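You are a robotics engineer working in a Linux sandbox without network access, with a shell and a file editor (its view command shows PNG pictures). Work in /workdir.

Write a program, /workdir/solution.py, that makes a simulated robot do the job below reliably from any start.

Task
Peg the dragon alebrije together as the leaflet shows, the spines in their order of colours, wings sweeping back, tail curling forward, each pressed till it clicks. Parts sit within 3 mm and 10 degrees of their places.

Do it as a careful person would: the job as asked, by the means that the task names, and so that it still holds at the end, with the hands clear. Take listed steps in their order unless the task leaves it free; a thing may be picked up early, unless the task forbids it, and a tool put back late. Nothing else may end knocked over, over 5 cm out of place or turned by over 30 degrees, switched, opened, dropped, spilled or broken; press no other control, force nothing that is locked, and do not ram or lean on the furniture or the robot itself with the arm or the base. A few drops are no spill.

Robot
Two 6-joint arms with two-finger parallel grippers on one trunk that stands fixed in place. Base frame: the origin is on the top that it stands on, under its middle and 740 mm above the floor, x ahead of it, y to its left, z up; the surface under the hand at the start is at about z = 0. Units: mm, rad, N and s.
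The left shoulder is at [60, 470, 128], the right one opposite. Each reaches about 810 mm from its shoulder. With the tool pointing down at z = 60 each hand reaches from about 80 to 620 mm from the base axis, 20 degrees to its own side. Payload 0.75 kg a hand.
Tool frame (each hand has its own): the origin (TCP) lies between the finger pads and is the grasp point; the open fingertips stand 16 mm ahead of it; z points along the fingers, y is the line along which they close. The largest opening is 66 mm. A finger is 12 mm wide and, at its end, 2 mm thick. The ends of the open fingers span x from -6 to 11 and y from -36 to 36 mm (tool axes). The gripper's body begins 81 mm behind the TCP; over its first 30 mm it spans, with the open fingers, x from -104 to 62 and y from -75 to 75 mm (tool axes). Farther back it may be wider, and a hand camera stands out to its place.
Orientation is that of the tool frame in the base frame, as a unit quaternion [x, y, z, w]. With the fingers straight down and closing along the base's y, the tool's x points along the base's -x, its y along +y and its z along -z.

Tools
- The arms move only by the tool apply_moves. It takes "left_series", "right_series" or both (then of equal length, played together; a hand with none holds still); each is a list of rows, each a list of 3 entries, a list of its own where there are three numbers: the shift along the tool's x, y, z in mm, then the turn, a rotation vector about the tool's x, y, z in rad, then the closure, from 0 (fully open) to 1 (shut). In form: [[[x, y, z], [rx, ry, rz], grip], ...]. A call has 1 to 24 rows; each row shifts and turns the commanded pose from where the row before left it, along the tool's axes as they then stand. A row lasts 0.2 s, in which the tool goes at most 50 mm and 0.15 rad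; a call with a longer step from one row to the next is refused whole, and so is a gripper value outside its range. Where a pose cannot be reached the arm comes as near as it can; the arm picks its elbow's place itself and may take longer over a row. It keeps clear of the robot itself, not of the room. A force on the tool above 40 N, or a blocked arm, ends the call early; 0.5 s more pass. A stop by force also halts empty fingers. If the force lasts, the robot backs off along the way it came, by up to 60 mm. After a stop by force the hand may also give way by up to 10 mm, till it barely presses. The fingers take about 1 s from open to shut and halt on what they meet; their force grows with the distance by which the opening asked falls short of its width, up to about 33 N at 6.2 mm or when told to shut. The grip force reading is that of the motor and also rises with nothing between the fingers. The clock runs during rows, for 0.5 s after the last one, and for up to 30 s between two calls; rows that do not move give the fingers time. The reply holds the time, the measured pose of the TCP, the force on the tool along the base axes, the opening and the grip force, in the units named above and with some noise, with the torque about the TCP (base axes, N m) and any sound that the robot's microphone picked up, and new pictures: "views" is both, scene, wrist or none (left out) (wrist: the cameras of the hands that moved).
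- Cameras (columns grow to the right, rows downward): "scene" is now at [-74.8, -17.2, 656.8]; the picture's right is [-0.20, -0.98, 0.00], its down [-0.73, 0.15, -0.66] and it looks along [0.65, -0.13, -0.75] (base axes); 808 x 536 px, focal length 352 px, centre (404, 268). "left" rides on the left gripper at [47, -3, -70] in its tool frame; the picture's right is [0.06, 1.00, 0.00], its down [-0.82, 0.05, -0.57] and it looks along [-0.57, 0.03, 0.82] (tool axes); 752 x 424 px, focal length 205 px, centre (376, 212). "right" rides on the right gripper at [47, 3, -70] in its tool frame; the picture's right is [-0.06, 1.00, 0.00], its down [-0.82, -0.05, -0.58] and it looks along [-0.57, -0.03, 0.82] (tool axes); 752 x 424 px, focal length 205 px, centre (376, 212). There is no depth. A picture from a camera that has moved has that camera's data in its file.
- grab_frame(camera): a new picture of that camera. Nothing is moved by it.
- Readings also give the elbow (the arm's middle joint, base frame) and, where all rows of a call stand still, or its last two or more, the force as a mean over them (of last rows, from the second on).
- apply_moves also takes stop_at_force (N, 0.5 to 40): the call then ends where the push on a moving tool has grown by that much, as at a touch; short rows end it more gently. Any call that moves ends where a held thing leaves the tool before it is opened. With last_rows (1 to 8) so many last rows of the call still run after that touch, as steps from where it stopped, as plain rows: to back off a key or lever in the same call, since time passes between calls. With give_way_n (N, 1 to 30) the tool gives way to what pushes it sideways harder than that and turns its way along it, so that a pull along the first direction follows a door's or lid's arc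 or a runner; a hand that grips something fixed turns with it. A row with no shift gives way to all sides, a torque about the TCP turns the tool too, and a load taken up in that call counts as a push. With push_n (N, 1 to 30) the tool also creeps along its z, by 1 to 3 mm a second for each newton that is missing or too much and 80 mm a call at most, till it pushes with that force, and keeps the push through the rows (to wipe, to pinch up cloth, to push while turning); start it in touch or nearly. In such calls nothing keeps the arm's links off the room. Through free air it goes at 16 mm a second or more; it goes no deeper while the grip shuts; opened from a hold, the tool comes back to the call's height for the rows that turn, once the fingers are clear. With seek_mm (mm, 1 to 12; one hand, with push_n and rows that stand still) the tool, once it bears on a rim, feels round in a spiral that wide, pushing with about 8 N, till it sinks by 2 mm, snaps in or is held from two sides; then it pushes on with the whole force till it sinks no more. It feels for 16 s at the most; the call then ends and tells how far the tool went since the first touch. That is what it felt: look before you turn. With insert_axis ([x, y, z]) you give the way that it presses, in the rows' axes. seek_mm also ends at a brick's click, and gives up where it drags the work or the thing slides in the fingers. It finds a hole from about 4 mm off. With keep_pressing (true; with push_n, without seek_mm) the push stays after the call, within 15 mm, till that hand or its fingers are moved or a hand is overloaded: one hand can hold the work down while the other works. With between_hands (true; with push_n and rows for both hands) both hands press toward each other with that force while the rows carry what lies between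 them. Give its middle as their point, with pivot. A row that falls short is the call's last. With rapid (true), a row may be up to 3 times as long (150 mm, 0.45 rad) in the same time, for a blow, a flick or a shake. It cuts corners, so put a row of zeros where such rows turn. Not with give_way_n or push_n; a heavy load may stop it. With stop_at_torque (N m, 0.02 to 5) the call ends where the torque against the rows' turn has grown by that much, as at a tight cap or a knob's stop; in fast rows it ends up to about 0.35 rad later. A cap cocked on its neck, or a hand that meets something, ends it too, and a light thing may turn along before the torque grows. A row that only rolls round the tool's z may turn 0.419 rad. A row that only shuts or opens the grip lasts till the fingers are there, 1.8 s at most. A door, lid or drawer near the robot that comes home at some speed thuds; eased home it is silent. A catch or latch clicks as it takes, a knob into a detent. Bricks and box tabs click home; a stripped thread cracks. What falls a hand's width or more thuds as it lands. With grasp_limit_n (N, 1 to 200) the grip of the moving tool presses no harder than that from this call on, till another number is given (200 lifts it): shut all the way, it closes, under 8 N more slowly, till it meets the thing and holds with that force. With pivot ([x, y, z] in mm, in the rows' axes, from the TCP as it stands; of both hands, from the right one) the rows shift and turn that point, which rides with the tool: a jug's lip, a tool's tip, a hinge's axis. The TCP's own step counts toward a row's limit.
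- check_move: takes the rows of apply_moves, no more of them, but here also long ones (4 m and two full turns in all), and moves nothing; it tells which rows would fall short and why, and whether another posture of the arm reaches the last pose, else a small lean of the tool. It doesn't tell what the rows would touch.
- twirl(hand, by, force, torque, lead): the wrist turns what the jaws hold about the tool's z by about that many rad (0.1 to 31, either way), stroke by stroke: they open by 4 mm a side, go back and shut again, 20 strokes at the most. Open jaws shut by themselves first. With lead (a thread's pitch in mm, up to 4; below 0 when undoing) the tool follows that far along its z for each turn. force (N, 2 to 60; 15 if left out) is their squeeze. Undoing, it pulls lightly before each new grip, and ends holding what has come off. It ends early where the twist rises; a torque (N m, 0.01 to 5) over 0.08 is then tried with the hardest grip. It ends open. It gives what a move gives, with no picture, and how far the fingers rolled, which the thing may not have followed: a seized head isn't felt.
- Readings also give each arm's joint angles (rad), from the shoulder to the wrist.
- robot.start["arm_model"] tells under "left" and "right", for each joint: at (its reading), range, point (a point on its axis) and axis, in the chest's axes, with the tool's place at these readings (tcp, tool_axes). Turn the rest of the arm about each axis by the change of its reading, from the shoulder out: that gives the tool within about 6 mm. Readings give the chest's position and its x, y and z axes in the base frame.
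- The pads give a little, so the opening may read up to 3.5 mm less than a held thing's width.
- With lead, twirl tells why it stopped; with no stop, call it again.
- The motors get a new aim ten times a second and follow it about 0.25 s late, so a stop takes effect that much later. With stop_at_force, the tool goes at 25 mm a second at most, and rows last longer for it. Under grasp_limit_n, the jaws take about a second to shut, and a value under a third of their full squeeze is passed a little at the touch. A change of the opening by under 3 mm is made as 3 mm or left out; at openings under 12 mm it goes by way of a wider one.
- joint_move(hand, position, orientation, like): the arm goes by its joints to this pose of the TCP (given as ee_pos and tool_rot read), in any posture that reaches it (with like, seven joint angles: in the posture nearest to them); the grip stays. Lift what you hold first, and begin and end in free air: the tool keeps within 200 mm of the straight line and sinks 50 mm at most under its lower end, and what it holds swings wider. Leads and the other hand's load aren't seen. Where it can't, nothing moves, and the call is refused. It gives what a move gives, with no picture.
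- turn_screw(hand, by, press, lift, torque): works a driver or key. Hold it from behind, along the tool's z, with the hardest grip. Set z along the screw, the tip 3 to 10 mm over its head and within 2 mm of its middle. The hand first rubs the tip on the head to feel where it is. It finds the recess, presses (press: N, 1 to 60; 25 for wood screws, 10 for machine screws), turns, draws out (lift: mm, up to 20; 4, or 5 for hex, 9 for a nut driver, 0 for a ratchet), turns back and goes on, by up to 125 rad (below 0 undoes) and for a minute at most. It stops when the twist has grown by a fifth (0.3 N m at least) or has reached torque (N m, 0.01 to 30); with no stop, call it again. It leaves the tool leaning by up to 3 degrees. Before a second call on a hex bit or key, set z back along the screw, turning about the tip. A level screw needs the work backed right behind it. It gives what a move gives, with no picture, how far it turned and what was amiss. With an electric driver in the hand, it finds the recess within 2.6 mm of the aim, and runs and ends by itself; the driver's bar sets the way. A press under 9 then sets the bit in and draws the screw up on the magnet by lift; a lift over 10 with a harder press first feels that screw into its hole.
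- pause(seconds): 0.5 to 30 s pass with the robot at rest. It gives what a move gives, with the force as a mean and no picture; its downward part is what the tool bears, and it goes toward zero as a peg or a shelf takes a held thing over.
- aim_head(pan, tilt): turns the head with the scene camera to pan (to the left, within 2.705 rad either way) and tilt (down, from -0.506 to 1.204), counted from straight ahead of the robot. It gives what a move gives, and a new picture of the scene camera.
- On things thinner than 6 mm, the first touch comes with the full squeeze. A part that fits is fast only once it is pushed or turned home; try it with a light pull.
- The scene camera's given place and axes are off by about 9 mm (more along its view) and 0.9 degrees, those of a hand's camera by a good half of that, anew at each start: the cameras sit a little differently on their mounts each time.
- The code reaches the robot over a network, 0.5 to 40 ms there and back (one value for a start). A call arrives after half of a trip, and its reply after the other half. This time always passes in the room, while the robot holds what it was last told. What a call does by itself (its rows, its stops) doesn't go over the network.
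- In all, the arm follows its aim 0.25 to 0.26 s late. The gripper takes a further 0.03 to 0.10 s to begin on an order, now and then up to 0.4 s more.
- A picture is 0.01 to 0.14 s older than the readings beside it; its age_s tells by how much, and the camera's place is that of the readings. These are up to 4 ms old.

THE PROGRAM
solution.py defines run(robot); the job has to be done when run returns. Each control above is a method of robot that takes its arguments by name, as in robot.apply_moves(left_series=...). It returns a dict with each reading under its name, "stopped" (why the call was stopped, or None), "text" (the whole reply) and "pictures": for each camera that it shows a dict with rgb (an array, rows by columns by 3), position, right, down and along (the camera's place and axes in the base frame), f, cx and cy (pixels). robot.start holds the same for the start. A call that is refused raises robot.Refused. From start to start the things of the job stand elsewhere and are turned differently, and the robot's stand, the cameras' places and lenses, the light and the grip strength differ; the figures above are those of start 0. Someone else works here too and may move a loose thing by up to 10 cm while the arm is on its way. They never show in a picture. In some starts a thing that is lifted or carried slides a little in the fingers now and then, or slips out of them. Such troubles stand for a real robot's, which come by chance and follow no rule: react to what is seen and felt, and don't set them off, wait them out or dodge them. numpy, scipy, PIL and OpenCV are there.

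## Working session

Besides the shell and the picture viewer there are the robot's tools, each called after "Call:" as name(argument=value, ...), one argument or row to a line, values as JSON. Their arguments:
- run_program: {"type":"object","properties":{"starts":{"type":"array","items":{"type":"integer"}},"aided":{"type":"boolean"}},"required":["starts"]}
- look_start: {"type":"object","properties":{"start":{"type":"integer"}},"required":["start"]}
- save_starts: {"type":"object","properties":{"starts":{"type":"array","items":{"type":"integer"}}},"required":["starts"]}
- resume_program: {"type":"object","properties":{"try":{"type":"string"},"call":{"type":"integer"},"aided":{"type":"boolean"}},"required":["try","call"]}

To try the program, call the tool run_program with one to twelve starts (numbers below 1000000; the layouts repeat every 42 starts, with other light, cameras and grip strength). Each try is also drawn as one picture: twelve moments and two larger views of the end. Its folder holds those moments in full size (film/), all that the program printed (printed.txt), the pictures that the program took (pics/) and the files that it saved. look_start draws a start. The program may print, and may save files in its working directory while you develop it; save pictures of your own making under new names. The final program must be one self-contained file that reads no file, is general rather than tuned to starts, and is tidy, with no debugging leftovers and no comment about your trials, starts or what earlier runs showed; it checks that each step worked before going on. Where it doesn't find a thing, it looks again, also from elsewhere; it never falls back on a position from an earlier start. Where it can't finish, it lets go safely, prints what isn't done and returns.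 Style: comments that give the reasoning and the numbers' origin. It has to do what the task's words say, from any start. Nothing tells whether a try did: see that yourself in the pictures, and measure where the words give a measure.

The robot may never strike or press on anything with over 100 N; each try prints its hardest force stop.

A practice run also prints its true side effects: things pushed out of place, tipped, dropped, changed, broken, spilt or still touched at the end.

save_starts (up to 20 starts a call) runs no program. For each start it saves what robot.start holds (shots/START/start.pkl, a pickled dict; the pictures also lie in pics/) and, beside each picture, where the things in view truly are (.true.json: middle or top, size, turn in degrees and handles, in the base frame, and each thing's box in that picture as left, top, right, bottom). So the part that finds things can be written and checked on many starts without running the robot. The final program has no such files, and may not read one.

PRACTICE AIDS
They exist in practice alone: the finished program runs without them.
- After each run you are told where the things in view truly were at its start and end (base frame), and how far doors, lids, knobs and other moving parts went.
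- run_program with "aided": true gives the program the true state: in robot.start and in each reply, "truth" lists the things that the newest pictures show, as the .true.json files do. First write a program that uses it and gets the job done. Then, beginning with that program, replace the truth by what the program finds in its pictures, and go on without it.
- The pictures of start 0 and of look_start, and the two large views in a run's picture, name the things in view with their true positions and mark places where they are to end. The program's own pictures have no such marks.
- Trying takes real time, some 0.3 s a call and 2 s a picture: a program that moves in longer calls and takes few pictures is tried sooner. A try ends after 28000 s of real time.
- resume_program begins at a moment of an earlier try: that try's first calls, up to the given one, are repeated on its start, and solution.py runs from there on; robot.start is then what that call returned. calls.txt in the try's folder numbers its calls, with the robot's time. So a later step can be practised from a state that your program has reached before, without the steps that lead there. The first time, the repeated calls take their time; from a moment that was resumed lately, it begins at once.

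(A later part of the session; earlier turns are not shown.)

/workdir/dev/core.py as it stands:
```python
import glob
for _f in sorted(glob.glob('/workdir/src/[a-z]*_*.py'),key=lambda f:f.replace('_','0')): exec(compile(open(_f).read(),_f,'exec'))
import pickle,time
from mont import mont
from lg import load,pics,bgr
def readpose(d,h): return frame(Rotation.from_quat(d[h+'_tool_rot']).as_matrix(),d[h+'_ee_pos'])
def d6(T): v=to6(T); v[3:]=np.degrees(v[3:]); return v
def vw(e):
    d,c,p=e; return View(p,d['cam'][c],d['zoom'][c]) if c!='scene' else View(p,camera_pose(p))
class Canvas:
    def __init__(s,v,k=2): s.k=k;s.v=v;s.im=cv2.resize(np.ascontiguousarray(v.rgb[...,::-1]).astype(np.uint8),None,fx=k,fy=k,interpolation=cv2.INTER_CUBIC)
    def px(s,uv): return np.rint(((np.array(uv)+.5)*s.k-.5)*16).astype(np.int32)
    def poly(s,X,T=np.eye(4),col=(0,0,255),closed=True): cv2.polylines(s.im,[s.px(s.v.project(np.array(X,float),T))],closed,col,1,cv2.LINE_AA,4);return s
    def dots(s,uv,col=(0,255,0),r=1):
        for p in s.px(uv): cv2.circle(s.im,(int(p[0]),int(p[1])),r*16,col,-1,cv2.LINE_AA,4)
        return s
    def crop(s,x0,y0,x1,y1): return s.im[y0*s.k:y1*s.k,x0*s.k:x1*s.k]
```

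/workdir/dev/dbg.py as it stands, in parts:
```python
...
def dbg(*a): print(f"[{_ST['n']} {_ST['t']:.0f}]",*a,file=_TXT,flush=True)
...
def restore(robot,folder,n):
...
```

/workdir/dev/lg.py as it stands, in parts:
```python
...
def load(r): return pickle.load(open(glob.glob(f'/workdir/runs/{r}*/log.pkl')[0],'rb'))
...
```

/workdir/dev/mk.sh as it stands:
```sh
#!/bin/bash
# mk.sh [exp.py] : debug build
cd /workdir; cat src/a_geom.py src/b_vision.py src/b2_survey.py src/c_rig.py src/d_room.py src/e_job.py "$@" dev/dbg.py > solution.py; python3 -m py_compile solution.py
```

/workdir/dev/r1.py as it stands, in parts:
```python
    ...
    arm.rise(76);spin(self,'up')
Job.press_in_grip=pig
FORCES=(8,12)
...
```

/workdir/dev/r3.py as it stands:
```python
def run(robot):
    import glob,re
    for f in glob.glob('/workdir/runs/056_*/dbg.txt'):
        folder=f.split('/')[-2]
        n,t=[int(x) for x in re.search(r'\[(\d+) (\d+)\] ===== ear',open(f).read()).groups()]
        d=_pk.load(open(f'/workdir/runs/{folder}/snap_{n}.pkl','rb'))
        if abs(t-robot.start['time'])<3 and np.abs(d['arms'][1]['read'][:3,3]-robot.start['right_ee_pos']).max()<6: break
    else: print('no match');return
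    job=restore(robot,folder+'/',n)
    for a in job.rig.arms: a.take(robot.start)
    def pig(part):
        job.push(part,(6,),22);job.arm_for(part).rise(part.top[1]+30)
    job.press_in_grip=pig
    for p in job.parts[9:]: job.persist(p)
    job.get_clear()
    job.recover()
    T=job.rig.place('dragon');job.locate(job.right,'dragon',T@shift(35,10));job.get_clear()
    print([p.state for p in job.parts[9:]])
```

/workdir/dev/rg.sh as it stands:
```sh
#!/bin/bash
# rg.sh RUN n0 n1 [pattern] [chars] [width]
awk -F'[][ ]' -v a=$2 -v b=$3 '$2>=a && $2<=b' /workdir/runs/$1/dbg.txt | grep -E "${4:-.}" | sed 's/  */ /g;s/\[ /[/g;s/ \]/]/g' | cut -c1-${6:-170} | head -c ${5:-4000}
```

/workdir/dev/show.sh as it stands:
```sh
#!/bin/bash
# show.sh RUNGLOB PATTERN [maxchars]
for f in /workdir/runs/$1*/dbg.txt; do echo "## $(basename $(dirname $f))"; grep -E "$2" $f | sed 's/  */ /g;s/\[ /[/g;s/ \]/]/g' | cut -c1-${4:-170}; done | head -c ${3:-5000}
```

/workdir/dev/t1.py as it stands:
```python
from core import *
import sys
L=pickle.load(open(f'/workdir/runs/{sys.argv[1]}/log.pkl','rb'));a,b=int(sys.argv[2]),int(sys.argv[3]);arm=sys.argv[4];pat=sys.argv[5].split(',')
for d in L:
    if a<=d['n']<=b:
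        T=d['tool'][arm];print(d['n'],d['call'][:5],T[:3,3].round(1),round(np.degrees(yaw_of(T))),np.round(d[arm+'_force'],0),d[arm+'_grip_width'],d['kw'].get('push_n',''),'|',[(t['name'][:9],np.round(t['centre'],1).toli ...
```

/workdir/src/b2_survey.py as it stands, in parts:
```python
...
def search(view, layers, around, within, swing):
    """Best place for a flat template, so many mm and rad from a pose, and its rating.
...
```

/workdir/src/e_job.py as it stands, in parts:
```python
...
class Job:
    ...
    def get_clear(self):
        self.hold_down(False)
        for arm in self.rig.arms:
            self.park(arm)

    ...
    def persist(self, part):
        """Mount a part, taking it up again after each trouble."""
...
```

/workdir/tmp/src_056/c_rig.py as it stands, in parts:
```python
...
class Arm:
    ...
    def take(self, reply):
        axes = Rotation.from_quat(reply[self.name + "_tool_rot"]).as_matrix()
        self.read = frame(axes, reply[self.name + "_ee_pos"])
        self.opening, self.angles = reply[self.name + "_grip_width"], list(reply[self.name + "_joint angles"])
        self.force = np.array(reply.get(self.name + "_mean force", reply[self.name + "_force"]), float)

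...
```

Call:
resume_program(
  try="056_start1034",
  call=548,
  aided=true,
)

```text
start 1034: the program ran to its end; ended at 740 s after 0 calls; force stops 0; side effects: dragon body is still touched; picture: runs/059_start1034/film.png
truly, at the start (base frame, mm): dragon body middle [273.0, -23.0, 62.0], turned -109.0 degrees; red spine middle [273.0, 402.0, 28.0], turned -78.0 degrees; orange spine middle [220.0, 365.0, 31.0], turned -78.0 degrees; yellow spine middle [294.0, 304.0, 34.0], turned -78.0 degrees; green spine middle [241.0, 267.0, 35.0], turned -78.0 degrees; blue spine middle [210.0, 414.0, 34.0], turned -78.0 degrees; purple spine middle [284.0, 353.0, 31.0], turned -78.0 degrees; pink spine middle [230.0, 316.0, 28.0], turned -78.0 degrees; white horn middle [197.0, -379.0, 34.0], turned -73.0 degrees; yellow ear middle [167.0, -284.0, 39.0], turned -73.0 degrees; orange wing middle [215.0, -303.0, 56.0], turned -73.0 degrees; white horn middle [212.0, -427.0, 34.0], turned -73.0 degrees; yellow ear middle [182.0, -332.0, 39.0], turned -73.0 degrees; orange wing middle [253.0, -291.0, 56.0], turned -73.0 degrees; green tail middle [272.0, -400.0, 63.0], turned -73.0 degrees; spine drying board middle [254.0, 347.0, 9.0], turned -78.0 degrees
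truly, at the end (base frame, mm): dragon body middle [233.0, -60.0, 62.0], turned -176.0 degrees; red spine middle [270.0, -58.0, 96.0], turned -176.0 degrees; orange spine middle [246.0, -59.0, 101.0], turned -176.0 degrees; yellow spine middle [221.0, -61.0, 104.0], turned -176.0 degrees; green spine middle [197.0, -63.0, 105.0], turned -176.0 degrees; blue spine middle [172.0, -64.0, 103.0], turned -176.0 degrees; purple spine middle [148.0, -66.0, 99.0], turned -176.0 degrees; pink spine middle [124.0, -67.0, 94.0], turned -176.0 degrees; white horn middle [355.0, -66.0, 137.0], turned -168.0 degrees; yellow ear middle [178.0, -280.0, 39.0], turned -73.0 degrees; orange wing middle [227.0, -299.0, 56.0], turned -73.0 degrees; white horn middle [353.0, -39.0, 137.0], turned -175.0 degrees; yellow ear middle [193.0, -328.0, 39.0], turned -73.0 degrees; orange wing middle [264.0, -288.0, 56.0], turned -73.0 degrees; green tail middle [282.0, -397.0, 63.0], turned -73.0 degrees; leaflet middle [626.0, -91.0, 133.0], turned -87.0 degrees

    try: _run(robot)
         ~~~~^^^^^^^
  File "solution.py", line 1902, in run
    for p in job.parts[9:]: job.persist(p)
                            ~~~~~~~~~~~^^^
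  File "solution.py", line 1858, in persist
    self.mount(part)
    ~~~~~~~~~~^^^^^^
  File "solution.py", line 1951, in _m
    snapshot(self,_ST['n']);return _mount(self,part)
    ~~~~~~~~^^^^^^^^^^^^^^^
  File "solution.py", line 1936, in snapshot
    job.rig.robot=r;_pk.dump(d,open(f'snap_{tag}.pkl','wb'))
                    ~~~~~~~~^^^^^^^^^^^^^^^^^^^^^^^^^^^^^^^^
AttributeError: Can't get local object 'run.<locals>.pig'
```

```bash
cd /workdir; bash dev/show.sh '05[789]' "=====|press|TROUBLE|REPLY|survey dra" 6500 110; cd dev; python3 ev.py '05[789]_*'
```

```text
## 057_start1029
[407 0] ===== ear board
## 058_start1030
[466 0] ===== ear board
## 059_start1034
[548 0] ===== ear board
057_start1029 
058_start1030 
059_start1034 
```

```bash
cd /workdir && python3 - <<'E'
s=open('dev/r3.py').read()
s=s.replace("def pig(part):","def pig(job,part):").replace("job.press_in_grip=pig","Job.press_in_grip=pig")
open('dev/r3.py','w').write(s)
E
bash dev/mk.sh dev/r3.py
```

```text
(no output)
```

Call:
resume_program(
  try="056_start1029",
  call=407,
  aided=true,
)

```text
start 1029: the program ran to its end; ended at 930 s after 237 calls; force stops 0; side effects: none; picture: runs/060_start1029/film.png
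truly, at the start (base frame, mm): dragon body middle [228.0, 88.0, 62.0], turned -131.0 degrees; red spine middle [322.0, 463.0, 28.0], turned -90.0 degrees; orange spine middle [262.0, 438.0, 31.0], turned -90.0 degrees; yellow spine middle [322.0, 363.0, 34.0], turned -90.0 degrees; green spine middle [261.0, 338.0, 35.0], turned -90.0 degrees; blue spine middle [262.0, 488.0, 34.0], turned -90.0 degrees; purple spine middle [322.0, 413.0, 31.0], turned -90.0 degrees; pink spine middle [262.0, 388.0, 28.0], turned -90.0 degrees; white horn middle [369.0, -312.0, 34.0], turned -69.0 degrees; yellow ear middle [333.0, -219.0, 39.0], turned -69.0 degrees; orange wing middle [382.0, -234.0, 56.0], turned -69.0 degrees; white horn middle [387.0, -359.0, 34.0], turned -69.0 degrees; yellow ear middle [351.0, -265.0, 39.0], turned -69.0 degrees; orange wing middle [419.0, -220.0, 56.0], turned -69.0 degrees; green tail middle [445.0, -328.0, 63.0], turned -69.0 degrees; spine drying board middle [292.0, 413.0, 9.0], turned -90.0 degrees
truly, at the end (base frame, mm): dragon body middle [221.0, -66.0, 62.0], turned -177.0 degrees; red spine middle [258.0, -64.0, 96.0], turned -178.0 degrees; orange spine middle [234.0, -65.0, 101.0], turned -177.0 degrees; yellow spine middle [210.0, -66.0, 104.0], turned -177.0 degrees; green spine middle [185.0, -67.0, 105.0], turned -178.0 degrees; blue spine middle [161.0, -68.0, 103.0], turned -178.0 degrees; purple spine middle [136.0, -70.0, 99.0], turned -178.0 degrees; pink spine middle [112.0, -71.0, 94.0], turned -178.0 degrees; white horn middle [343.0, -74.0, 137.0], turned -176.0 degrees; yellow ear middle [307.0, -82.0, 145.0], turned -178.0 degrees; orange wing middle [203.0, -38.0, 125.0], turned -177.0 degrees; white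 horn middle [342.0, -47.0, 137.0], turned -173.0 degrees; yellow ear middle [306.0, -42.0, 145.0], turned -177.0 degrees; orange wing middle [206.0, -95.0, 125.0], turned -178.0 degrees; green tail middle [66.0, -73.0, 124.0], turned -178.0 degrees; spine drying board middle [294.0, 413.0, 9.0], turned -91.0 degrees
['home', 'home', 'home', 'home', 'home']
```

Call:
resume_program(
  try="056_start1030",
  call=466,
  aided=true,
)

```text
start 1030: the program ran to its end; ended at 1020 s after 282 calls; force stops 0; side effects: none; picture: runs/061_start1030/film.png
truly, at the start (base frame, mm): dragon body middle [238.0, 2.0, 62.0], turned -116.0 degrees; red spine middle [427.0, 376.0, 28.0], turned -100.0 degrees; orange spine middle [363.0, 362.0, 31.0], turned -100.0 degrees; yellow spine middle [410.0, 278.0, 34.0], turned -100.0 degrees; green spine middle [346.0, 264.0, 35.0], turned -100.0 degrees; blue spine middle [372.0, 411.0, 34.0], turned -100.0 degrees; purple spine middle [418.0, 327.0, 31.0], turned -100.0 degrees; pink spine middle [355.0, 313.0, 28.0], turned -100.0 degrees; white horn middle [282.0, -374.0, 34.0], turned -80.0 degrees; yellow ear middle [265.0, -276.0, 39.0], turned -80.0 degrees; orange wing middle [310.0, -301.0, 56.0], turned -80.0 degrees; white horn middle [291.0, -424.0, 34.0], turned -80.0 degrees; yellow ear middle [274.0, -325.0, 39.0], turned -80.0 degrees; orange wing middle [350.0, -294.0, 56.0], turned -80.0 degrees; green tail middle [353.0, -405.0, 63.0], turned -80.0 degrees; leaflet middle [535.0, -55.0, 133.0], turned -90.0 degrees
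truly, at the end (base frame, mm): dragon body middle [222.0, -50.0, 62.0], turned -175.0 degrees; red spine middle [259.0, -47.0, 96.0], turned -174.0 degrees; orange spine middle [235.0, -49.0, 101.0], turned -174.0 degrees; yellow spine middle [210.0, -52.0, 104.0], turned -175.0 degrees; green spine middle [186.0, -54.0, 105.0], turned -175.0 degrees; blue spine middle [161.0, -56.0, 103.0], turned -174.0 degrees; purple spine middle [137.0, -58.0, 99.0], turned -174.0 degrees; pink spine middle [113.0, -61.0, 94.0], turned -174.0 degrees; white horn middle [344.0, -53.0, 137.0], turned -170.0 degrees; yellow ear middle [309.0, -62.0, 145.0], turned -175.0 degrees; orange wing middle [202.0, -23.0, 125.0], turned -174.0 degrees; white horn middle [341.0, -26.0, 137.0], turned -171.0 degrees; yellow ear middle [305.0, -23.0, 145.0], turned -175.0 degrees; orange wing middle [208.0, -81.0, 125.0], turned -174.0 degrees; green tail middle [67.0, -65.0, 124.0], turned -175.0 degrees; wing drying board middle [314.0, -343.0, 9.0], turned -80.0 degrees
['home', 'home', 'home', 'home', 'home']
```

Call:
resume_program(
  try="056_start1034",
  call=548,
  aided=true,
)

```text
start 1034: the program ran to its end; ended at 1056 s after 239 calls; force stops 0; side effects: none; picture: runs/062_start1034/film.png
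truly, at the start (base frame, mm): dragon body middle [273.0, -23.0, 62.0], turned -109.0 degrees; red spine middle [273.0, 402.0, 28.0], turned -78.0 degrees; orange spine middle [220.0, 365.0, 31.0], turned -78.0 degrees; yellow spine middle [294.0, 304.0, 34.0], turned -78.0 degrees; green spine middle [241.0, 267.0, 35.0], turned -78.0 degrees; blue spine middle [210.0, 414.0, 34.0], turned -78.0 degrees; purple spine middle [284.0, 353.0, 31.0], turned -78.0 degrees; pink spine middle [230.0, 316.0, 28.0], turned -78.0 degrees; white horn middle [197.0, -379.0, 34.0], turned -73.0 degrees; yellow ear middle [167.0, -284.0, 39.0], turned -73.0 degrees; orange wing middle [215.0, -303.0, 56.0], turned -73.0 degrees; white horn middle [212.0, -427.0, 34.0], turned -73.0 degrees; yellow ear middle [182.0, -332.0, 39.0], turned -73.0 degrees; orange wing middle [253.0, -291.0, 56.0], turned -73.0 degrees; green tail middle [272.0, -400.0, 63.0], turned -73.0 degrees; spine drying board middle [254.0, 347.0, 9.0], turned -78.0 degrees
truly, at the end (base frame, mm): dragon body middle [232.0, -64.0, 62.0], turned -177.0 degrees; red spine middle [270.0, -62.0, 96.0], turned -177.0 degrees; orange spine middle [245.0, -63.0, 101.0], turned -177.0 degrees; yellow spine middle [221.0, -64.0, 104.0], turned -177.0 degrees; green spine middle [196.0, -65.0, 105.0], turned -177.0 degrees; blue spine middle [172.0, -67.0, 103.0], turned -177.0 degrees; purple spine middle [147.0, -68.0, 99.0], turned -177.0 degrees; pink spine middle [123.0, -69.0, 94.0], turned -177.0 degrees; white horn middle [354.0, -72.0, 137.0], turned -169.0 degrees; yellow ear middle [319.0, -80.0, 145.0], turned -177.0 degrees; orange wing middle [214.0, -35.0, 125.0], turned -178.0 degrees; white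 horn middle [353.0, -45.0, 137.0], turned -176.0 degrees; yellow ear middle [317.0, -40.0, 145.0], turned -177.0 degrees; orange wing middle [217.0, -93.0, 125.0], turned -178.0 degrees; green tail middle [78.0, -71.0, 124.0], turned -178.0 degrees; spine drying board middle [280.0, 336.0, 9.0], turned -80.0 degrees
['home', 'home', 'home', 'home', 'home']
```

```bash
cd /workdir && bash dev/show.sh '06[012]' "=====|press|TROUBLE|REPLY|survey dra" 6500 90; cd dev; python3 ev.py '06[012]_*'
```

```text
## 060_start1029
[407 0] ===== ear board
[428 642] press 6 3.3 [6.83 11.79 6.5] 5.8
[443 658] press 8 8.0 [8.69 15.4 8.5] 0.0
[444 660] REPLY None ['heard: snap']
[444 660] press 13 9.0 [5.85 10.82 14.72] 0.0
[448 663] ===== ear board
[474 696] press 6 5.0 [6.54 10.29 7.4] 5.8
[489 712] press 8 5.2 [7.07 11.6 8.61] 0.0
[490 714] REPLY None ['heard: snap']
[490 714] press 13 5.9 [4.18 7.35 14.54] 0.0
[494 717] ===== tail board
[523 762] press 6 5.6 [-1.65 1.28 9.81] 11.1
[536 777] press 8 6.2 [-0.68 8.68 8.56] 0.0
[537 778] press 13 6.5 [-2.04 6.28 15.39] 0.0
[538 780] REPLY None ['heard: snap']
[538 780] press 18 7.1 [-3.19 2.98 22.21] 0.0
[542 784] ===== wing board
[569 822] press 6 4.5 [0.68 1.28 9.72] 5.8
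[582 837] press 8 4.7 [5.2 10.15 7.68] 0.0
[583 838] press 13 6.5 [4.61 8.2 14.33] 0.0
[584 840] REPLY None ['heard: snap']
[584 840] press 18 8.6 [4.8 6.44 19.51] 0.0
[588 844] ===== wing board
[632 901] REPLY None ['heard: snap']
[632 901] press 6 5.6 [2.41 6.62 8.66] 5.8
[640 914] survey dragon [7.79 -4.39 0. 0. 0. 0.]
## 061_start1030
[466 0] ===== ear board
[491 708] press 6 4.8 [7.14 12.43 6.65] 5.7
[504 721] press 8 6.8 [8.14 15.23 8.] 0.0
[505 723] REPLY None ['heard: snap']
[505 723] press 13 7.9 [4.9 8.94 13.36] 0.0
[509 726] ===== ear board
[529 753] press 6 4.5 [5.61 9.02 6.13] 5.7
[548 771] press 8 6.1 [6.62 10.12 7.6] 0.0
[549 773] press 13 6.1 [4.79 7.35 14.05] 0.0
[550 775] press 18 6.8 [3.74 5.64 18.92] 0.0
[551 776] REPLY None ['heard: snap']
[551 776] press 24 7.6 [2.01 3.29 27.11] 0.0
[555 780] ===== tail board
[592 828] press 6 5.1 [-0.89 -0.44 9.29] 11.2
[607 845] press 8 6.4 [-0.58 4.35 9.36] 0.0
[608 847] press 13 6.7 [-0.93 3.95 15.41] 0.0
[609 848] REPLY None ['heard: snap']
[609 848] press 18 7.2 [-1.79 0.98 21.43] 0.0
[613 852] ===== wing board
[645 894] REPLY None ['heard: snap']
[645 894] press 6 5.3 [0.29 -0.03 8.46] 5.7
[650 900] ===== wing board
[724 982] press 6 4.4 [0.16 0.63 8.17] 5.7
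[737 996] press 8 3.0 [4.82 11.97 7.29] 0.0
[738 998] press 13 5.6 [3.79 8.25 12.48] 0.0
[739 1000] REPLY None ['heard: snap']
[739 1000] press 18 8.1 [3.53 5.18 18.] 0.0
[746 1010] survey dragon [12.31 2.92 0. 0. 0. 0.]
## 062_start1034
[548 0] ===== ear board
[576 778] press 6 3.6 [8.94 14.41 7.13] 6.0
[589 792] press 8 6.9 [10.18 15.9 8.4] 0.0
[590 794] press 13 7.0 [7.02 10.87 14.34] 0.0
[591 796] REPLY None ['heard: snap']
[591 796] press 18 7.6 [5.28 8.38 20.08] 0.0
[595 799] ===== ear board
[618 830] press 6 4.0 [7.61 10.76 6.62] 6.0
[633 846] press 8 5.7 [7.89 11.36 7.84] 0.0
[634 848] REPLY None ['heard: snap']
[634 848] press 13 6.8 [5.74 8.2 14.29] 0.0
[638 851] ===== tail board
[669 896] press 6 4.4 [-0.37 -0.57 9.92] 11.1
[684 912] press 8 6.6 [0.11 7.86 8.37] 0.0
[685 914] press 13 7.0 [-1.12 5.78 15.82] 0.0
[686 916] REPLY None ['heard: snap']
[686 916] press 18 7.6 [-1.78 3.37 21.51] 0.0
[690 919] ===== wing board
[717 957] REPLY None ['heard: snap']
[717 957] press 6 6.0 [0.38 0.62 9.2] 6.0
[722 963] ===== wing board
[761 1016] press 6 6.0 [3.49 7.36 7.01] 6.0
[776 1032] press 8 4.0 [5.7 12.45 7.82] 0.0
[777 1034] press 13 4.5 [4.82 9.17 14.37] 0.0
[778 1036] REPLY None ['heard: snap']
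[778 1036] press 18 6.2 [4.05 6.1 19.74] 0.0
[785 1046] survey dragon [12.18 3.41 0. 0. 0. 0.]
060_start1029 
061_start1030 
062_start1034 
```

```bash
cd /workdir/dev; python3 t1.py 060_start1029 581 585 right body | cut -c1-200; python3 t1.py 061_start1030 736 740 right body,orange\ w | cut -c1-250; awk '/===== wing/{c++} c==2' ../runs/061_start1030/dbg.txt | grep -v PIC | cut -c1-150 | head -50
```

```text
581 joint [231.1 -86.6 191.6] 3 [ 5. 13.  3.] 0.0  | [('dragon bo', [223.0, -61.0, 62.0], -177.0, 0)]
582 apply [231.5 -87.2 186.8] 3 [ 5.  9. 10.] 0.0 8 | [('dragon bo', [223.0, -61.0, 62.0], -177.0, 0)]
583 apply [231.9 -87.9 185. ] 3 [ 5.  7. 16.] 0.0 13 | [('dragon bo', [223.0, -61.0, 62.0], -177.0, 0)]
584 apply [234.2 -87.7 183. ] 2 [ 6.  5. 23.] 0.0 18 | [('dragon bo', [223.0, -61.0, 62.0], -177.0, 0)]
585 joint [232.3 -90.7 185.7] 3 [ -4. -10.  -3.] 0.0  | [('dragon bo', [222.0, -62.0, 62.0], -177.0, 0)]
736 joint [225.1 -20.8 191.3] 5 [ 5. 15.  4.] 0.0  | [('dragon bo', [222.0, -50.0, 62.0], -175.0, 0), ('orange wi', [203.0, -23.0, 126.0], -175.0, 0), ('orange wi', [208.0, -81.0, 125.0], -174.0, 0)]
737 apply [224.6 -21.  188.3] 5 [ 4. 10.  9.] 0.0 8 | [('dragon bo', [222.0, -50.0, 62.0], -175.0, 0), ('orange wi', [202.0, -23.0, 126.0], -175.0, 0), ('orange wi', [208.0, -81.0, 125.0], -174.0, 0)]
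738 apply [224.9 -21.1 185.6] 5 [ 3.  5. 13.] 0.0 13 | [('dragon bo', [222.0, -50.0, 62.0], -175.0, 0), ('orange wi', [201.0, -23.0, 124.0], -175.0, 2), ('orange wi', [208.0, -81.0, 125.0], -174.0, 0)]
739 apply [226.2 -21.  183.2] 5 [ 3.  4. 21.] 0.0 18 | [('dragon bo', [222.0, -50.0, 62.0], -175.0, 0), ('orange wi', [200.0, -23.0, 123.0], -174.0, 3), ('orange wi', [208.0, -81.0, 125.0], -174.0, 0)]
740 joint [223.9 -23.9 189.3] 5 [ -3. -10.  -4.] 0.0  | [('dragon bo', [222.0, -50.0, 62.0], -175.0, 0), ('orange wi', [202.0, -23.0, 125.0], -174.0, 0), ('orange wi', [208.0, -81.0, 125.0], -174.0, 0)]
[650 900] ===== wing board
[650 900] room wing 97
[651 901]   travel right [ 307.19 -277.12  140.57] room 63 0
[653 910] right right board innov [ 0.11  0.26 -0.19 -0.   -0.09  0.08] True -> [ 313.97 -343.95  -80.02]
[655 912] right right board innov [ 0.08  0.02 -0.01  0.03 -0.11  0.09] True -> [ 313.96 -343.87  -79.99]
[661 917]   hover [[-0.4, -1.0, -0.4], [-0.5, 1.0, -0.6], [-0.7, -0.2, 0.8]] [-0.15 -0.12 -0.26]
[662 918] closed 5.7 [1.65 0.54 5.1 ] [ 0.17  0.86  1.52  0.03  0.24 -0.25]
[666 922]   held 0.94 [0. 0.] [ 0. -0.  0.] 5.7
[666 922]   board 34 3
[666 922] right right board innov [-0.75  0.49 -0.09  0.06 -0.05 -0.19] True -> [ 314.21 -343.08  -80.19]
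[666 922]   travel right [228.41 -18.42 195.12] room 64 0
[668 932]   held 0.87 [0.5  1.15] [-0.73 -0.51  1.15] 5.7
[668 932] right dragon innov [-0.17 -0.07  0.1   0.15 -0.03 -0.03] True -> [ 223.9   -50.73 -174.77]
[670 936]   held 0.88 [1.   1.72] [-1.1  -1.01  1.72] 5.7
[670 936] right dragon innov [-0.33  0.31  0.12  0.04  0.08  0.09] True -> [ 223.99  -50.84 -174.73]
[684 947]   hover [[-0.5, -0.0, 4.3], [-0.4, 0.1, 1.4], [-0.2, 0.5, 2.7], [-0.4, 1.3, 1.0], [0.8, -1.3, -1.7], [-0.8, 0.7, 1.1], [0.2, -0.3, -0.6]] [ 
[687 950] PECK wing (0, 0) 1 [-4.57  1.54  4.    1.64  4.6   1.64  7.7 ]
[691 953]   held 0.89 [1.   1.72] [-1.1  -1.01  1.72] 5.7
[691 953] right dragon innov [ 0.08  0.16  0.21  0.13  0.06 -0.04] True -> [ 223.79  -50.71 -174.77]
[699 960]   hover [[0.1, -0.4, -5.8], [1.2, -0.6, -3.1], [-0.0, 0.8, 0.3], [-0.0, -0.5, -0.0]] [-0.44  0.21  0.25]
[700 960] PECK wing (0, 0) 3 [-4.05  1.66 12.1 ]
[704 964]   held 0.86 [1.   1.72] [-1.1  -1.01  1.72] 5.7
[704 964] right dragon innov [-0.29  0.58  0.07  0.09  0.1   0.12] True -> [ 223.89  -51.04 -174.65]
[708 968]   hover [[-0.3, 0.7, 0.2], [-0.1, -0.1, 0.2]] [ 0.14 -0.01 -0.33]
[709 968] PECK wing (2, 0) 4 [-3.76  1.85 12.2 ]
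[713 972]   held 0.88 [1.   1.72] [-1.1  -1.01  1.72] 5.7
[713 972] right dragon innov [0.05 0.3  0.08 0.21 0.06 0.05] True -> [ 223.72  -50.82 -174.59]
[719 977]   hover [[-0.0, 0.3, 1.8], [-0.7, -0.0, -2.1], [0.2, 0.4, 1.4]] [ 0.11 -0.02 -0.15]
[723 980] PECK wing (-2, 0) 3 [-2.56  2.05  3.8   5.55  3.8   5.95  3.9   8.25  4.1 ]
[724 982]   press 6 4.4 [0.16 0.63 8.17] 5.7
[731 990] right dragon innov [-0.05 -0.37  0.1   0.06  0.01 -0.35] True -> [ 223.72  -50.32 -174.94]
[736 995]   hover [[-1.6, 0.1, 1.4], [0.1, -0.3, 0.4]] [ 0.14 -0.26 -0.03]
[737 996]   press 8 3.0 [ 4.82 11.97  7.29] 0.0
[738 998]   press 13 5.6 [ 3.79  8.25 12.48] 0.0
[739 1000] REPLY None ['heard: snap']
[739 1000]   press 18 8.1 [ 3.53  5.18 18.  ] 0.0
[743 1003]   travel right [ 293.93 -472.46  296.26] room 68 0
[746 1010] rough dragon 0.81 [211.72 -54.32] -174.925215016328
[746 1010] rough left board 0.8 [396.93 331.99] -99.79618831959735
[746 1010] rough right board 0.83 [ 322.26 -339.02] -80.18913480437885
[746 1010] survey dragon [12.31  2.92  0.    0.    0.    0.  ]
[746 1010] survey left board [-1.36  7.88  0.    0.    0.    0.  ]
[746 1010] survey right board [-2.58  8.56  0.    0.    0.    0.  ]
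[746 1010]   travel right [191.03 -79.05 235.96] room 64 0
[747 1015] right dragon innov [-34.5  -10.09  -0.03  -0.06   0.01   0.16] True -> [ 223.18  -50.44 -174.78]
[747 1015]   travel right [ 293.93 -472.46  296.26] room 70 0
```

```bash
cd /workdir; grep -H "changed" runs/0{41,42,46,47,52,56}_*/dbg.txt | awk '$NF>0.03' | sed 's/runs.//;s/.dbg.txt//' | cut -c1-70 | head -30; cat > dev/r4.py <<'E'
def run(robot):
    import glob,re
    for f in glob.glob('/workdir/runs/056_*/dbg.txt'):
        folder=f.split('/')[-2]
        n,t=[int(x) for x in re.search(r'\[(\d+) (\d+)\] ===== yellow',open(f).read()).groups()]
        d=_pk.load(open(f'/workdir/runs/{folder}/snap_{n}.pkl','rb'))
        if abs(t-robot.start['time'])<3 and np.abs(d['arms'][0]['read'][:3,3]-robot.start['left_ee_pos']).max()<6: break
    else: print('no match');return
    job=restore(robot,folder+'/',n)
    for a in job.rig.arms: a.take(robot.start)
    job.rig.state[33:36]+=[60,-70,.25]
    job.persist(job.parts[2])
    pk=Job.pick
    def pick(self,part):
        pk(self,part);Job.pick=pk;self.rig.state[30:33]+=[-50,75,-.3]
    Job.pick=pick
    job.persist(job.parts[3])
    job.rig.state[33:36]+=[-20,15,0]
    job.persist(job.parts[4])
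    job.rig.state[30:33]+=[22,-15,0]
    job.persist(job.parts[5])
    job.get_clear()
    print([p.state for p in job.parts[:7]])
E
bash dev/mk.sh dev/r4.py; for s in 1031 1036; do grep -m1 "===== yellow" runs/056_start$s/dbg.txt; done
```

```text
047_start36:[25 83] changed dragon 0.798
056_start1032:[26 85] changed dragon 0.762
[115 206] ===== yellow spine board
[120 218] ===== yellow spine board
```

Call:
resume_program(
  try="056_start1031",
  call=115,
  aided=true,
)

```text
start 1031: the program ran to its end; ended at 582 s after 230 calls; force stops 0; side effects: none; picture: runs/063_start1031/film.png
truly, at the start (base frame, mm): dragon body middle [261.0, -41.0, 62.0], turned 36.0 degrees; red spine middle [330.0, 297.0, 28.0], turned -123.0 degrees; orange spine middle [266.0, 309.0, 31.0], turned -123.0 degrees; yellow spine middle [276.0, 213.0, 34.0], turned -123.0 degrees; green spine middle [212.0, 225.0, 35.0], turned -123.0 degrees; blue spine middle [294.0, 350.0, 34.0], turned -123.0 degrees; purple spine middle [303.0, 255.0, 31.0], turned -123.0 degrees; pink spine middle [239.0, 267.0, 28.0], turned -123.0 degrees; white horn middle [370.0, -418.0, 34.0], turned -70.0 degrees; yellow ear middle [335.0, -324.0, 39.0], turned -70.0 degrees; orange wing middle [384.0, -340.0, 56.0], turned -70.0 degrees; white horn middle [387.0, -465.0, 34.0], turned -70.0 degrees; yellow ear middle [353.0, -371.0, 39.0], turned -70.0 degrees; orange wing middle [422.0, -327.0, 56.0], turned -70.0 degrees; green tail middle [446.0, -435.0, 63.0], turned -70.0 degrees; spine drying board middle [278.0, 271.0, 9.0], turned -123.0 degrees
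truly, at the end (base frame, mm): dragon body middle [281.0, 1.0, 62.0], turned 29.0 degrees; red spine middle [248.0, -17.0, 96.0], turned 29.0 degrees; orange spine middle [269.0, -5.0, 101.0], turned 29.0 degrees; yellow spine middle [291.0, 7.0, 104.0], turned 29.0 degrees; green spine middle [312.0, 19.0, 105.0], turned 29.0 degrees; blue spine middle [334.0, 31.0, 103.0], turned 29.0 degrees; purple spine middle [355.0, 43.0, 99.0], turned 30.0 degrees; pink spine middle [241.0, 266.0, 28.0], turned -124.0 degrees; white horn middle [370.0, -418.0, 34.0], turned -70.0 degrees; yellow ear middle [335.0, -324.0, 39.0], turned -70.0 degrees; orange wing middle [384.0, -340.0, 56.0], turned -70.0 degrees; white horn middle [387.0, -465.0, 34.0], turned -70.0 degrees; yellow ear middle [353.0, -371.0, 39.0], turned -70.0 degrees; orange wing middle [422.0, -327.0, 56.0], turned -70.0 degrees; green tail middle [446.0, -435.0, 63.0], turned -70.0 degrees; wing drying board middle [394.0, -382.0, 9.0], turned -70.0 degrees
yellow spine: the left board is not where it was
green spine: the dragon is not where it was
green spine: the green spine has not clicked
green spine: the green spine has not clicked
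green spine: the green spine has not clicked
['home', 'home', 'home', 'home', 'home', 'home', 'board']
```

Call:
resume_program(
  try="056_start1036",
  call=120,
  aided=true,
)

```text
start 1036: the program ran to its end; ended at 498 s after 157 calls; force stops 0; side effects: none; picture: runs/064_start1036/film.png
truly, at the start (base frame, mm): dragon body middle [280.0, -55.0, 62.0], turned 136.0 degrees; red spine middle [371.0, 329.0, 28.0], turned -123.0 degrees; orange spine middle [307.0, 340.0, 31.0], turned -123.0 degrees; yellow spine middle [317.0, 245.0, 34.0], turned -123.0 degrees; green spine middle [253.0, 256.0, 35.0], turned -123.0 degrees; blue spine middle [334.0, 382.0, 34.0], turned -123.0 degrees; purple spine middle [344.0, 287.0, 31.0], turned -123.0 degrees; pink spine middle [280.0, 298.0, 28.0], turned -123.0 degrees; white horn middle [213.0, -439.0, 34.0], turned -65.0 degrees; yellow ear middle [170.0, -349.0, 39.0], turned -65.0 degrees; orange wing middle [220.0, -361.0, 56.0], turned -65.0 degrees; white horn middle [234.0, -484.0, 34.0], turned -65.0 degrees; yellow ear middle [192.0, -394.0, 39.0], turned -65.0 degrees; orange wing middle [257.0, -344.0, 56.0], turned -65.0 degrees; green tail middle [289.0, -450.0, 63.0], turned -65.0 degrees; leaflet middle [608.0, 30.0, 133.0], turned -96.0 degrees
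truly, at the end (base frame, mm): dragon body middle [208.0, 7.0, 62.0], turned 129.0 degrees; red spine middle [231.0, -22.0, 96.0], turned 129.0 degrees; orange spine middle [216.0, -3.0, 101.0], turned 129.0 degrees; yellow spine middle [200.0, 16.0, 104.0], turned 129.0 degrees; green spine middle [185.0, 35.0, 105.0], turned 129.0 degrees; blue spine middle [169.0, 54.0, 103.0], turned 129.0 degrees; purple spine middle [154.0, 73.0, 99.0], turned 129.0 degrees; pink spine middle [283.0, 297.0, 28.0], turned -123.0 degrees; white horn middle [224.0, -438.0, 34.0], turned -64.0 degrees; yellow ear middle [180.0, -348.0, 39.0], turned -64.0 degrees; orange wing middle [231.0, -359.0, 56.0], turned -64.0 degrees; white horn middle [245.0, -483.0, 34.0], turned -64.0 degrees; yellow ear middle [202.0, -393.0, 39.0], turned -64.0 degrees; orange wing middle [267.0, -342.0, 56.0], turned -64.0 degrees; green tail middle [303.0, -446.0, 63.0], turned -64.0 degrees; wing drying board middle [245.0, -400.0, 9.0], turned -64.0 degrees
yellow spine: the left board is not where it was
green spine: the dragon is not where it was
['home', 'home', 'home', 'home', 'home', 'home', 'board']
```

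```bash
cd /workdir && bash dev/show.sh '06[34]' "=====|PECK|TROUBLE|REPLY|survey|NOT SEEN|SLIDE" 5000 100; cd dev; python3 ev.py '06[34]_*'
```

```text
## 063_start1031
[115 0] ===== yellow spine board
[117 210] NOT SEEN left board
[118 216] NOT SEEN left board
[119 220] NOT SEEN left board
[120 225] NOT SEEN left board
[120 225] TROUBLE the left board is not where it was
[120 225] ===== yellow spine board
[122 229] survey dragon [10.92 2.97 0. 0. 0. 0.]
[122 229] survey left board [-48.47 -80.22 0. 0. 0. -17.19]
[124 236] survey right board [3.75 -1.43 0. 0. 0. -0.]
[145 267] PECK yellow spine (0, 0) 2 [-3. 2.61 2.1 4.71 2.5 7.61 1.9]
[147 270] REPLY None ['heard: snap']
[152 275] ===== green spine board
[167 300] NOT SEEN dragon
[168 304] NOT SEEN dragon
[169 308] NOT SEEN dragon
[170 313] NOT SEEN dragon
[170 313] TROUBLE the dragon is not where it was
[170 313] ===== green spine hand
[172 319] survey dragon [44.59 -78.97 0. 0. 0. 17.19]
[174 330] survey left board [0.02 0.01 0. 0. 0. 3.44]
[174 330] survey right board [2.31 -5.15 0. 0. 0. -0.]
[187 345] PECK green spine (0, 0) 2 [-4.09 2.32 2.5 5.42 2. 6.03 1.9 7.83 1.5]
[219 379] TROUBLE the green spine has not clicked
[219 379] ===== green spine slot
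[221 384] survey dragon [3.47 -1.99 0. 0. 0. 0.]
[221 384] survey left board [0. 0. 0. 0. 0. 3.44]
[221 384] survey right board [7.48 -2.84 0. 0. 0. 3.44]
[237 408] TROUBLE the green spine has not clicked
[237 408] ===== green spine slot
[239 413] survey dragon [12.41 -2.43 0. 0. 0. 0.]
[239 413] survey left board [0. 0. 0. 0. 0. 3.44]
[239 413] survey right board [2.32 -5.16 0. 0. 0. 0.]
[255 437] TROUBLE the green spine has not clicked
[255 437] ===== green spine slot
[257 442] survey dragon [12.42 -2.41 0. 0. 0. 0.]
[257 442] survey left board [0. 0. 0. 0. 0. 3.44]
[257 442] survey right board [2.32 -5.16 0. 0. 0. 0.]
[273 466] REPLY None ['heard: snap']
[277 469] ===== blue spine board
[280 478] NOT SEEN left board
[304 515] PECK blue spine (0, 0) 2 [-3.75 2.85 2.1 4.66 2. 5.66 1.8 7.17 2.3]
[307 520] REPLY None ['heard: snap']
[312 525] ===== purple spine board
[326 549] NOT SEEN dragon
[336 568] PECK purple spine (0, 0) 2 [-4.78 1.76 1.2 3.05 3.3 5.16 1.5 7.35 2.2]
[338 571] REPLY None ['heard: snap']
## 064_start1036
[120 0] ===== yellow spine board
[123 225] NOT SEEN left board
[124 230] NOT SEEN left board
[125 234] NOT SEEN left board
[126 240] NOT SEEN left board
[126 240] TROUBLE the left board is not where it was
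[126 240] ===== yellow spine board
[128 244] survey dragon [-3.09 2.54 0. 0. 0. 0.]
[128 244] survey left board [-62.12 -89.34 0. 0. 0. -10.31]
[130 250] survey right board [8.95 0.06 0. 0. 0. 0.01]
[153 281] PECK yellow spine (0, 0) 2 [-5.2 1.28 1.8 2.68 2.1 3.97 2.9 4.47 3.4 6.37 3. 7.47 3.7]
[155 284] REPLY None ['heard: snap']
[160 289] ===== green spine board
[174 312] NOT SEEN dragon
[175 316] NOT SEEN dragon
[176 320] NOT SEEN dragon
[177 325] NOT SEEN dragon
[177 325] TROUBLE the dragon is not where it was
[177 325] ===== green spine hand
[180 335] survey dragon [-97.46 -16.15 0. 0. 0. 17.19]
[182 347] survey left board [-11.29 -12.02 0. 0. 0. 3.44]
[184 353] survey right board [8.96 0.07 0. 0. 0. 0.]
[199 372] PECK green spine (0, 0) 3 [-3.45 0.34 4.1 2.73 3.3 3.93 3.8 5.23 4.9 6.82 3.2]
[203 379] REPLY None ['heard: snap']
[208 384] ===== blue spine board
[210 390] NOT SEEN left board
[230 423] PECK blue spine (0, 0) 4 [-4.38 3.12 4.7 5.22 3.7 7.62 3.1]
[234 430] REPLY None ['heard: snap']
[239 435] ===== purple spine board
[250 455] NOT SEEN dragon
[266 477] PECK purple spine (0, 0) 3 [-3.63 2.58 4.1 4.47 3.6 6.17 3.8 8.27 4.1]
[270 484] REPLY None ['heard: snap']
063_start1031 
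064_start1036 
```

```bash
cd /workdir && bash dev/rg.sh 063_start1031 187 274 "press|hover|innov|TROUBLE" 4500 130; grep -A22 "===== green" runs/056_start1031/dbg.txt | grep "press\|snap"; cd dev; python3 t1.py 063_start1031 208 215 left body,green\ s | cut -c1-200
```

```text
[188 347] press 8 4.4 [5.17 -9.8 6.64] 6.8
[195 354] left dragon innov [0.65 1.17 -0.04 0. -0.06 0.59] True -> [279.46 -0.28 29.77]
[210 367] hover [[0.3, -0.3, 1.9], [0.0, -0.8, -0.0], [-0.3, 0.6, -4.3], [0.2, -0.5, 4.0], [0.5, 0.9, -3.8], [-0.8, -0.8, 2.0], [0
[211 369] press 8 9.7 [7.06 -13.24 6.39] 0.0
[212 370] press 13 9.9 [5.35 -10.26 13.9] 0.0
[213 372] press 18 10.1 [2.98 -5.73 19.36] 0.0
[214 374] press 24 10.2 [0.93 -0.92 27.39] 0.0
[215 376] press 30 10.5 [-0.25 1.24 33.86] 0.0
[219 379] TROUBLE the green spine has not clicked
[223 391] left dragon innov [-0.16 -0.46 0.1 -0.03 -0.01 -0.27] True -> [279.49 -0.71 29.5]
[228 396] hover [[-0.3, -0.2, 3.9], [-0.5, -0.2, -0.9]] [-0.27 -0.07 0.25]
[229 398] press 8 8.5 [8.46 -15.35 6.12] 0.0
[230 399] press 13 8.9 [5.8 -10.45 13.5] 0.0
[231 401] press 18 9.0 [2.86 -5.1 19.6] 0.0
[232 403] press 24 9.1 [0.37 -0.11 27.62] 0.0
[233 404] press 30 9.3 [-0.04 0.93 33.21] 0.0
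[237 408] TROUBLE the green spine has not clicked
[241 420] left dragon innov [0.16 -0.61 0.02 -0.02 0.01 -0.06] True -> [279.92 -1.09 29.44]
[246 425] hover [[-1.0, 0.7, 0.8], [0.1, -0.3, -0.1]] [-0.16 -0.04 -0.06]
[247 427] press 8 7.7 [8.71 -15.55 5.77] 0.0
[248 429] press 13 7.9 [5.57 -9.46 13.53] 0.0
[249 430] press 18 8.1 [2.51 -4.08 19.88] 0.0
[250 432] press 24 8.1 [0.45 0.3 27.21] 0.0
[251 434] press 30 8.3 [0.31 1.26 33.7] 0.0
[255 437] TROUBLE the green spine has not clicked
[259 449] left dragon innov [-0.12 -1. -0.08 -0.03 0.01 -0.15] True -> [280.28 -1.9 29.3]
[268 458] hover [[-0.0, -0.7, 0.4], [-0.3, 1.0, -5.5], [-0.1, -0.9, -3.9], [0.1, -0.1, -0.1]] [0.21 0.31 0.02]
[269 459] press 8 7.7 [5.2 -10.38 8.33] 0.0
[270 461] press 13 7.8 [5.42 -10.18 15.15] 0.0
[271 463] press 18 8.0 [3.25 -5.82 19.74] 0.0
[272 464] press 24 8.1 [1.51 -2.55 27.83] 0.0
[273 466] press 30 8.4 [0.21 1.16 34.04] 0.0
208 joint [313.3  19.5 158.7] -150 [  9. -16.   3.] 0.0  | [('dragon bo', [281.0, -2.0, 62.0], 29.0, 0), ('green spi', [312.0, 15.0, 106.0], 28.0, 0)]
209 joint [310.4  18.9 176.3] -150 [-2.  5. -5.] 0.0  | [('dragon bo', [281.0, -2.0, 62.0], 29.0, 0), ('green spi', [312.0, 15.0, 106.0], 28.0, 0)]
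210 joint [312.   18.1 163. ] -150 [  8. -13.   3.] 0.0  | [('dragon bo', [281.0, -2.0, 62.0], 29.0, 0), ('green spi', [312.0, 15.0, 106.0], 28.0, 0)]
211 apply [313.   16.8 153.2] -150 [  7. -13.  11.] 0.0 8 | [('dragon bo', [281.0, -2.0, 62.0], 29.0, 0), ('green spi', [312.0, 15.0, 106.0], 28.0, 1)]
212 apply [313.8  15.6 153.1] -150 [ 4. -8. 17.] 0.0 13 | [('dragon bo', [281.0, -2.0, 62.0], 29.0, 0), ('green spi', [313.0, 14.0, 106.0], 29.0, 3)]
213 apply [313.9  15.5 152.9] -150 [ 2. -4. 22.] 0.0 18 | [('dragon bo', [281.0, -2.0, 62.0], 29.0, 0), ('green spi', [313.0, 14.0, 106.0], 29.0, 4)]
214 apply [314.   15.4 152.8] -150 [ 1. -0. 30.] 0.0 24 | [('dragon bo', [281.0, -2.0, 62.0], 29.0, 0), ('green spi', [313.0, 14.0, 106.0], 29.0, 4)]
215 apply [314.7  15.1 152.5] -151 [-0.  2. 35.] 0.0 30 | [('dragon bo', [281.0, -3.0, 62.0], 29.0, 0), ('green spi', [313.0, 13.0, 106.0], 29.0, 4)]
```

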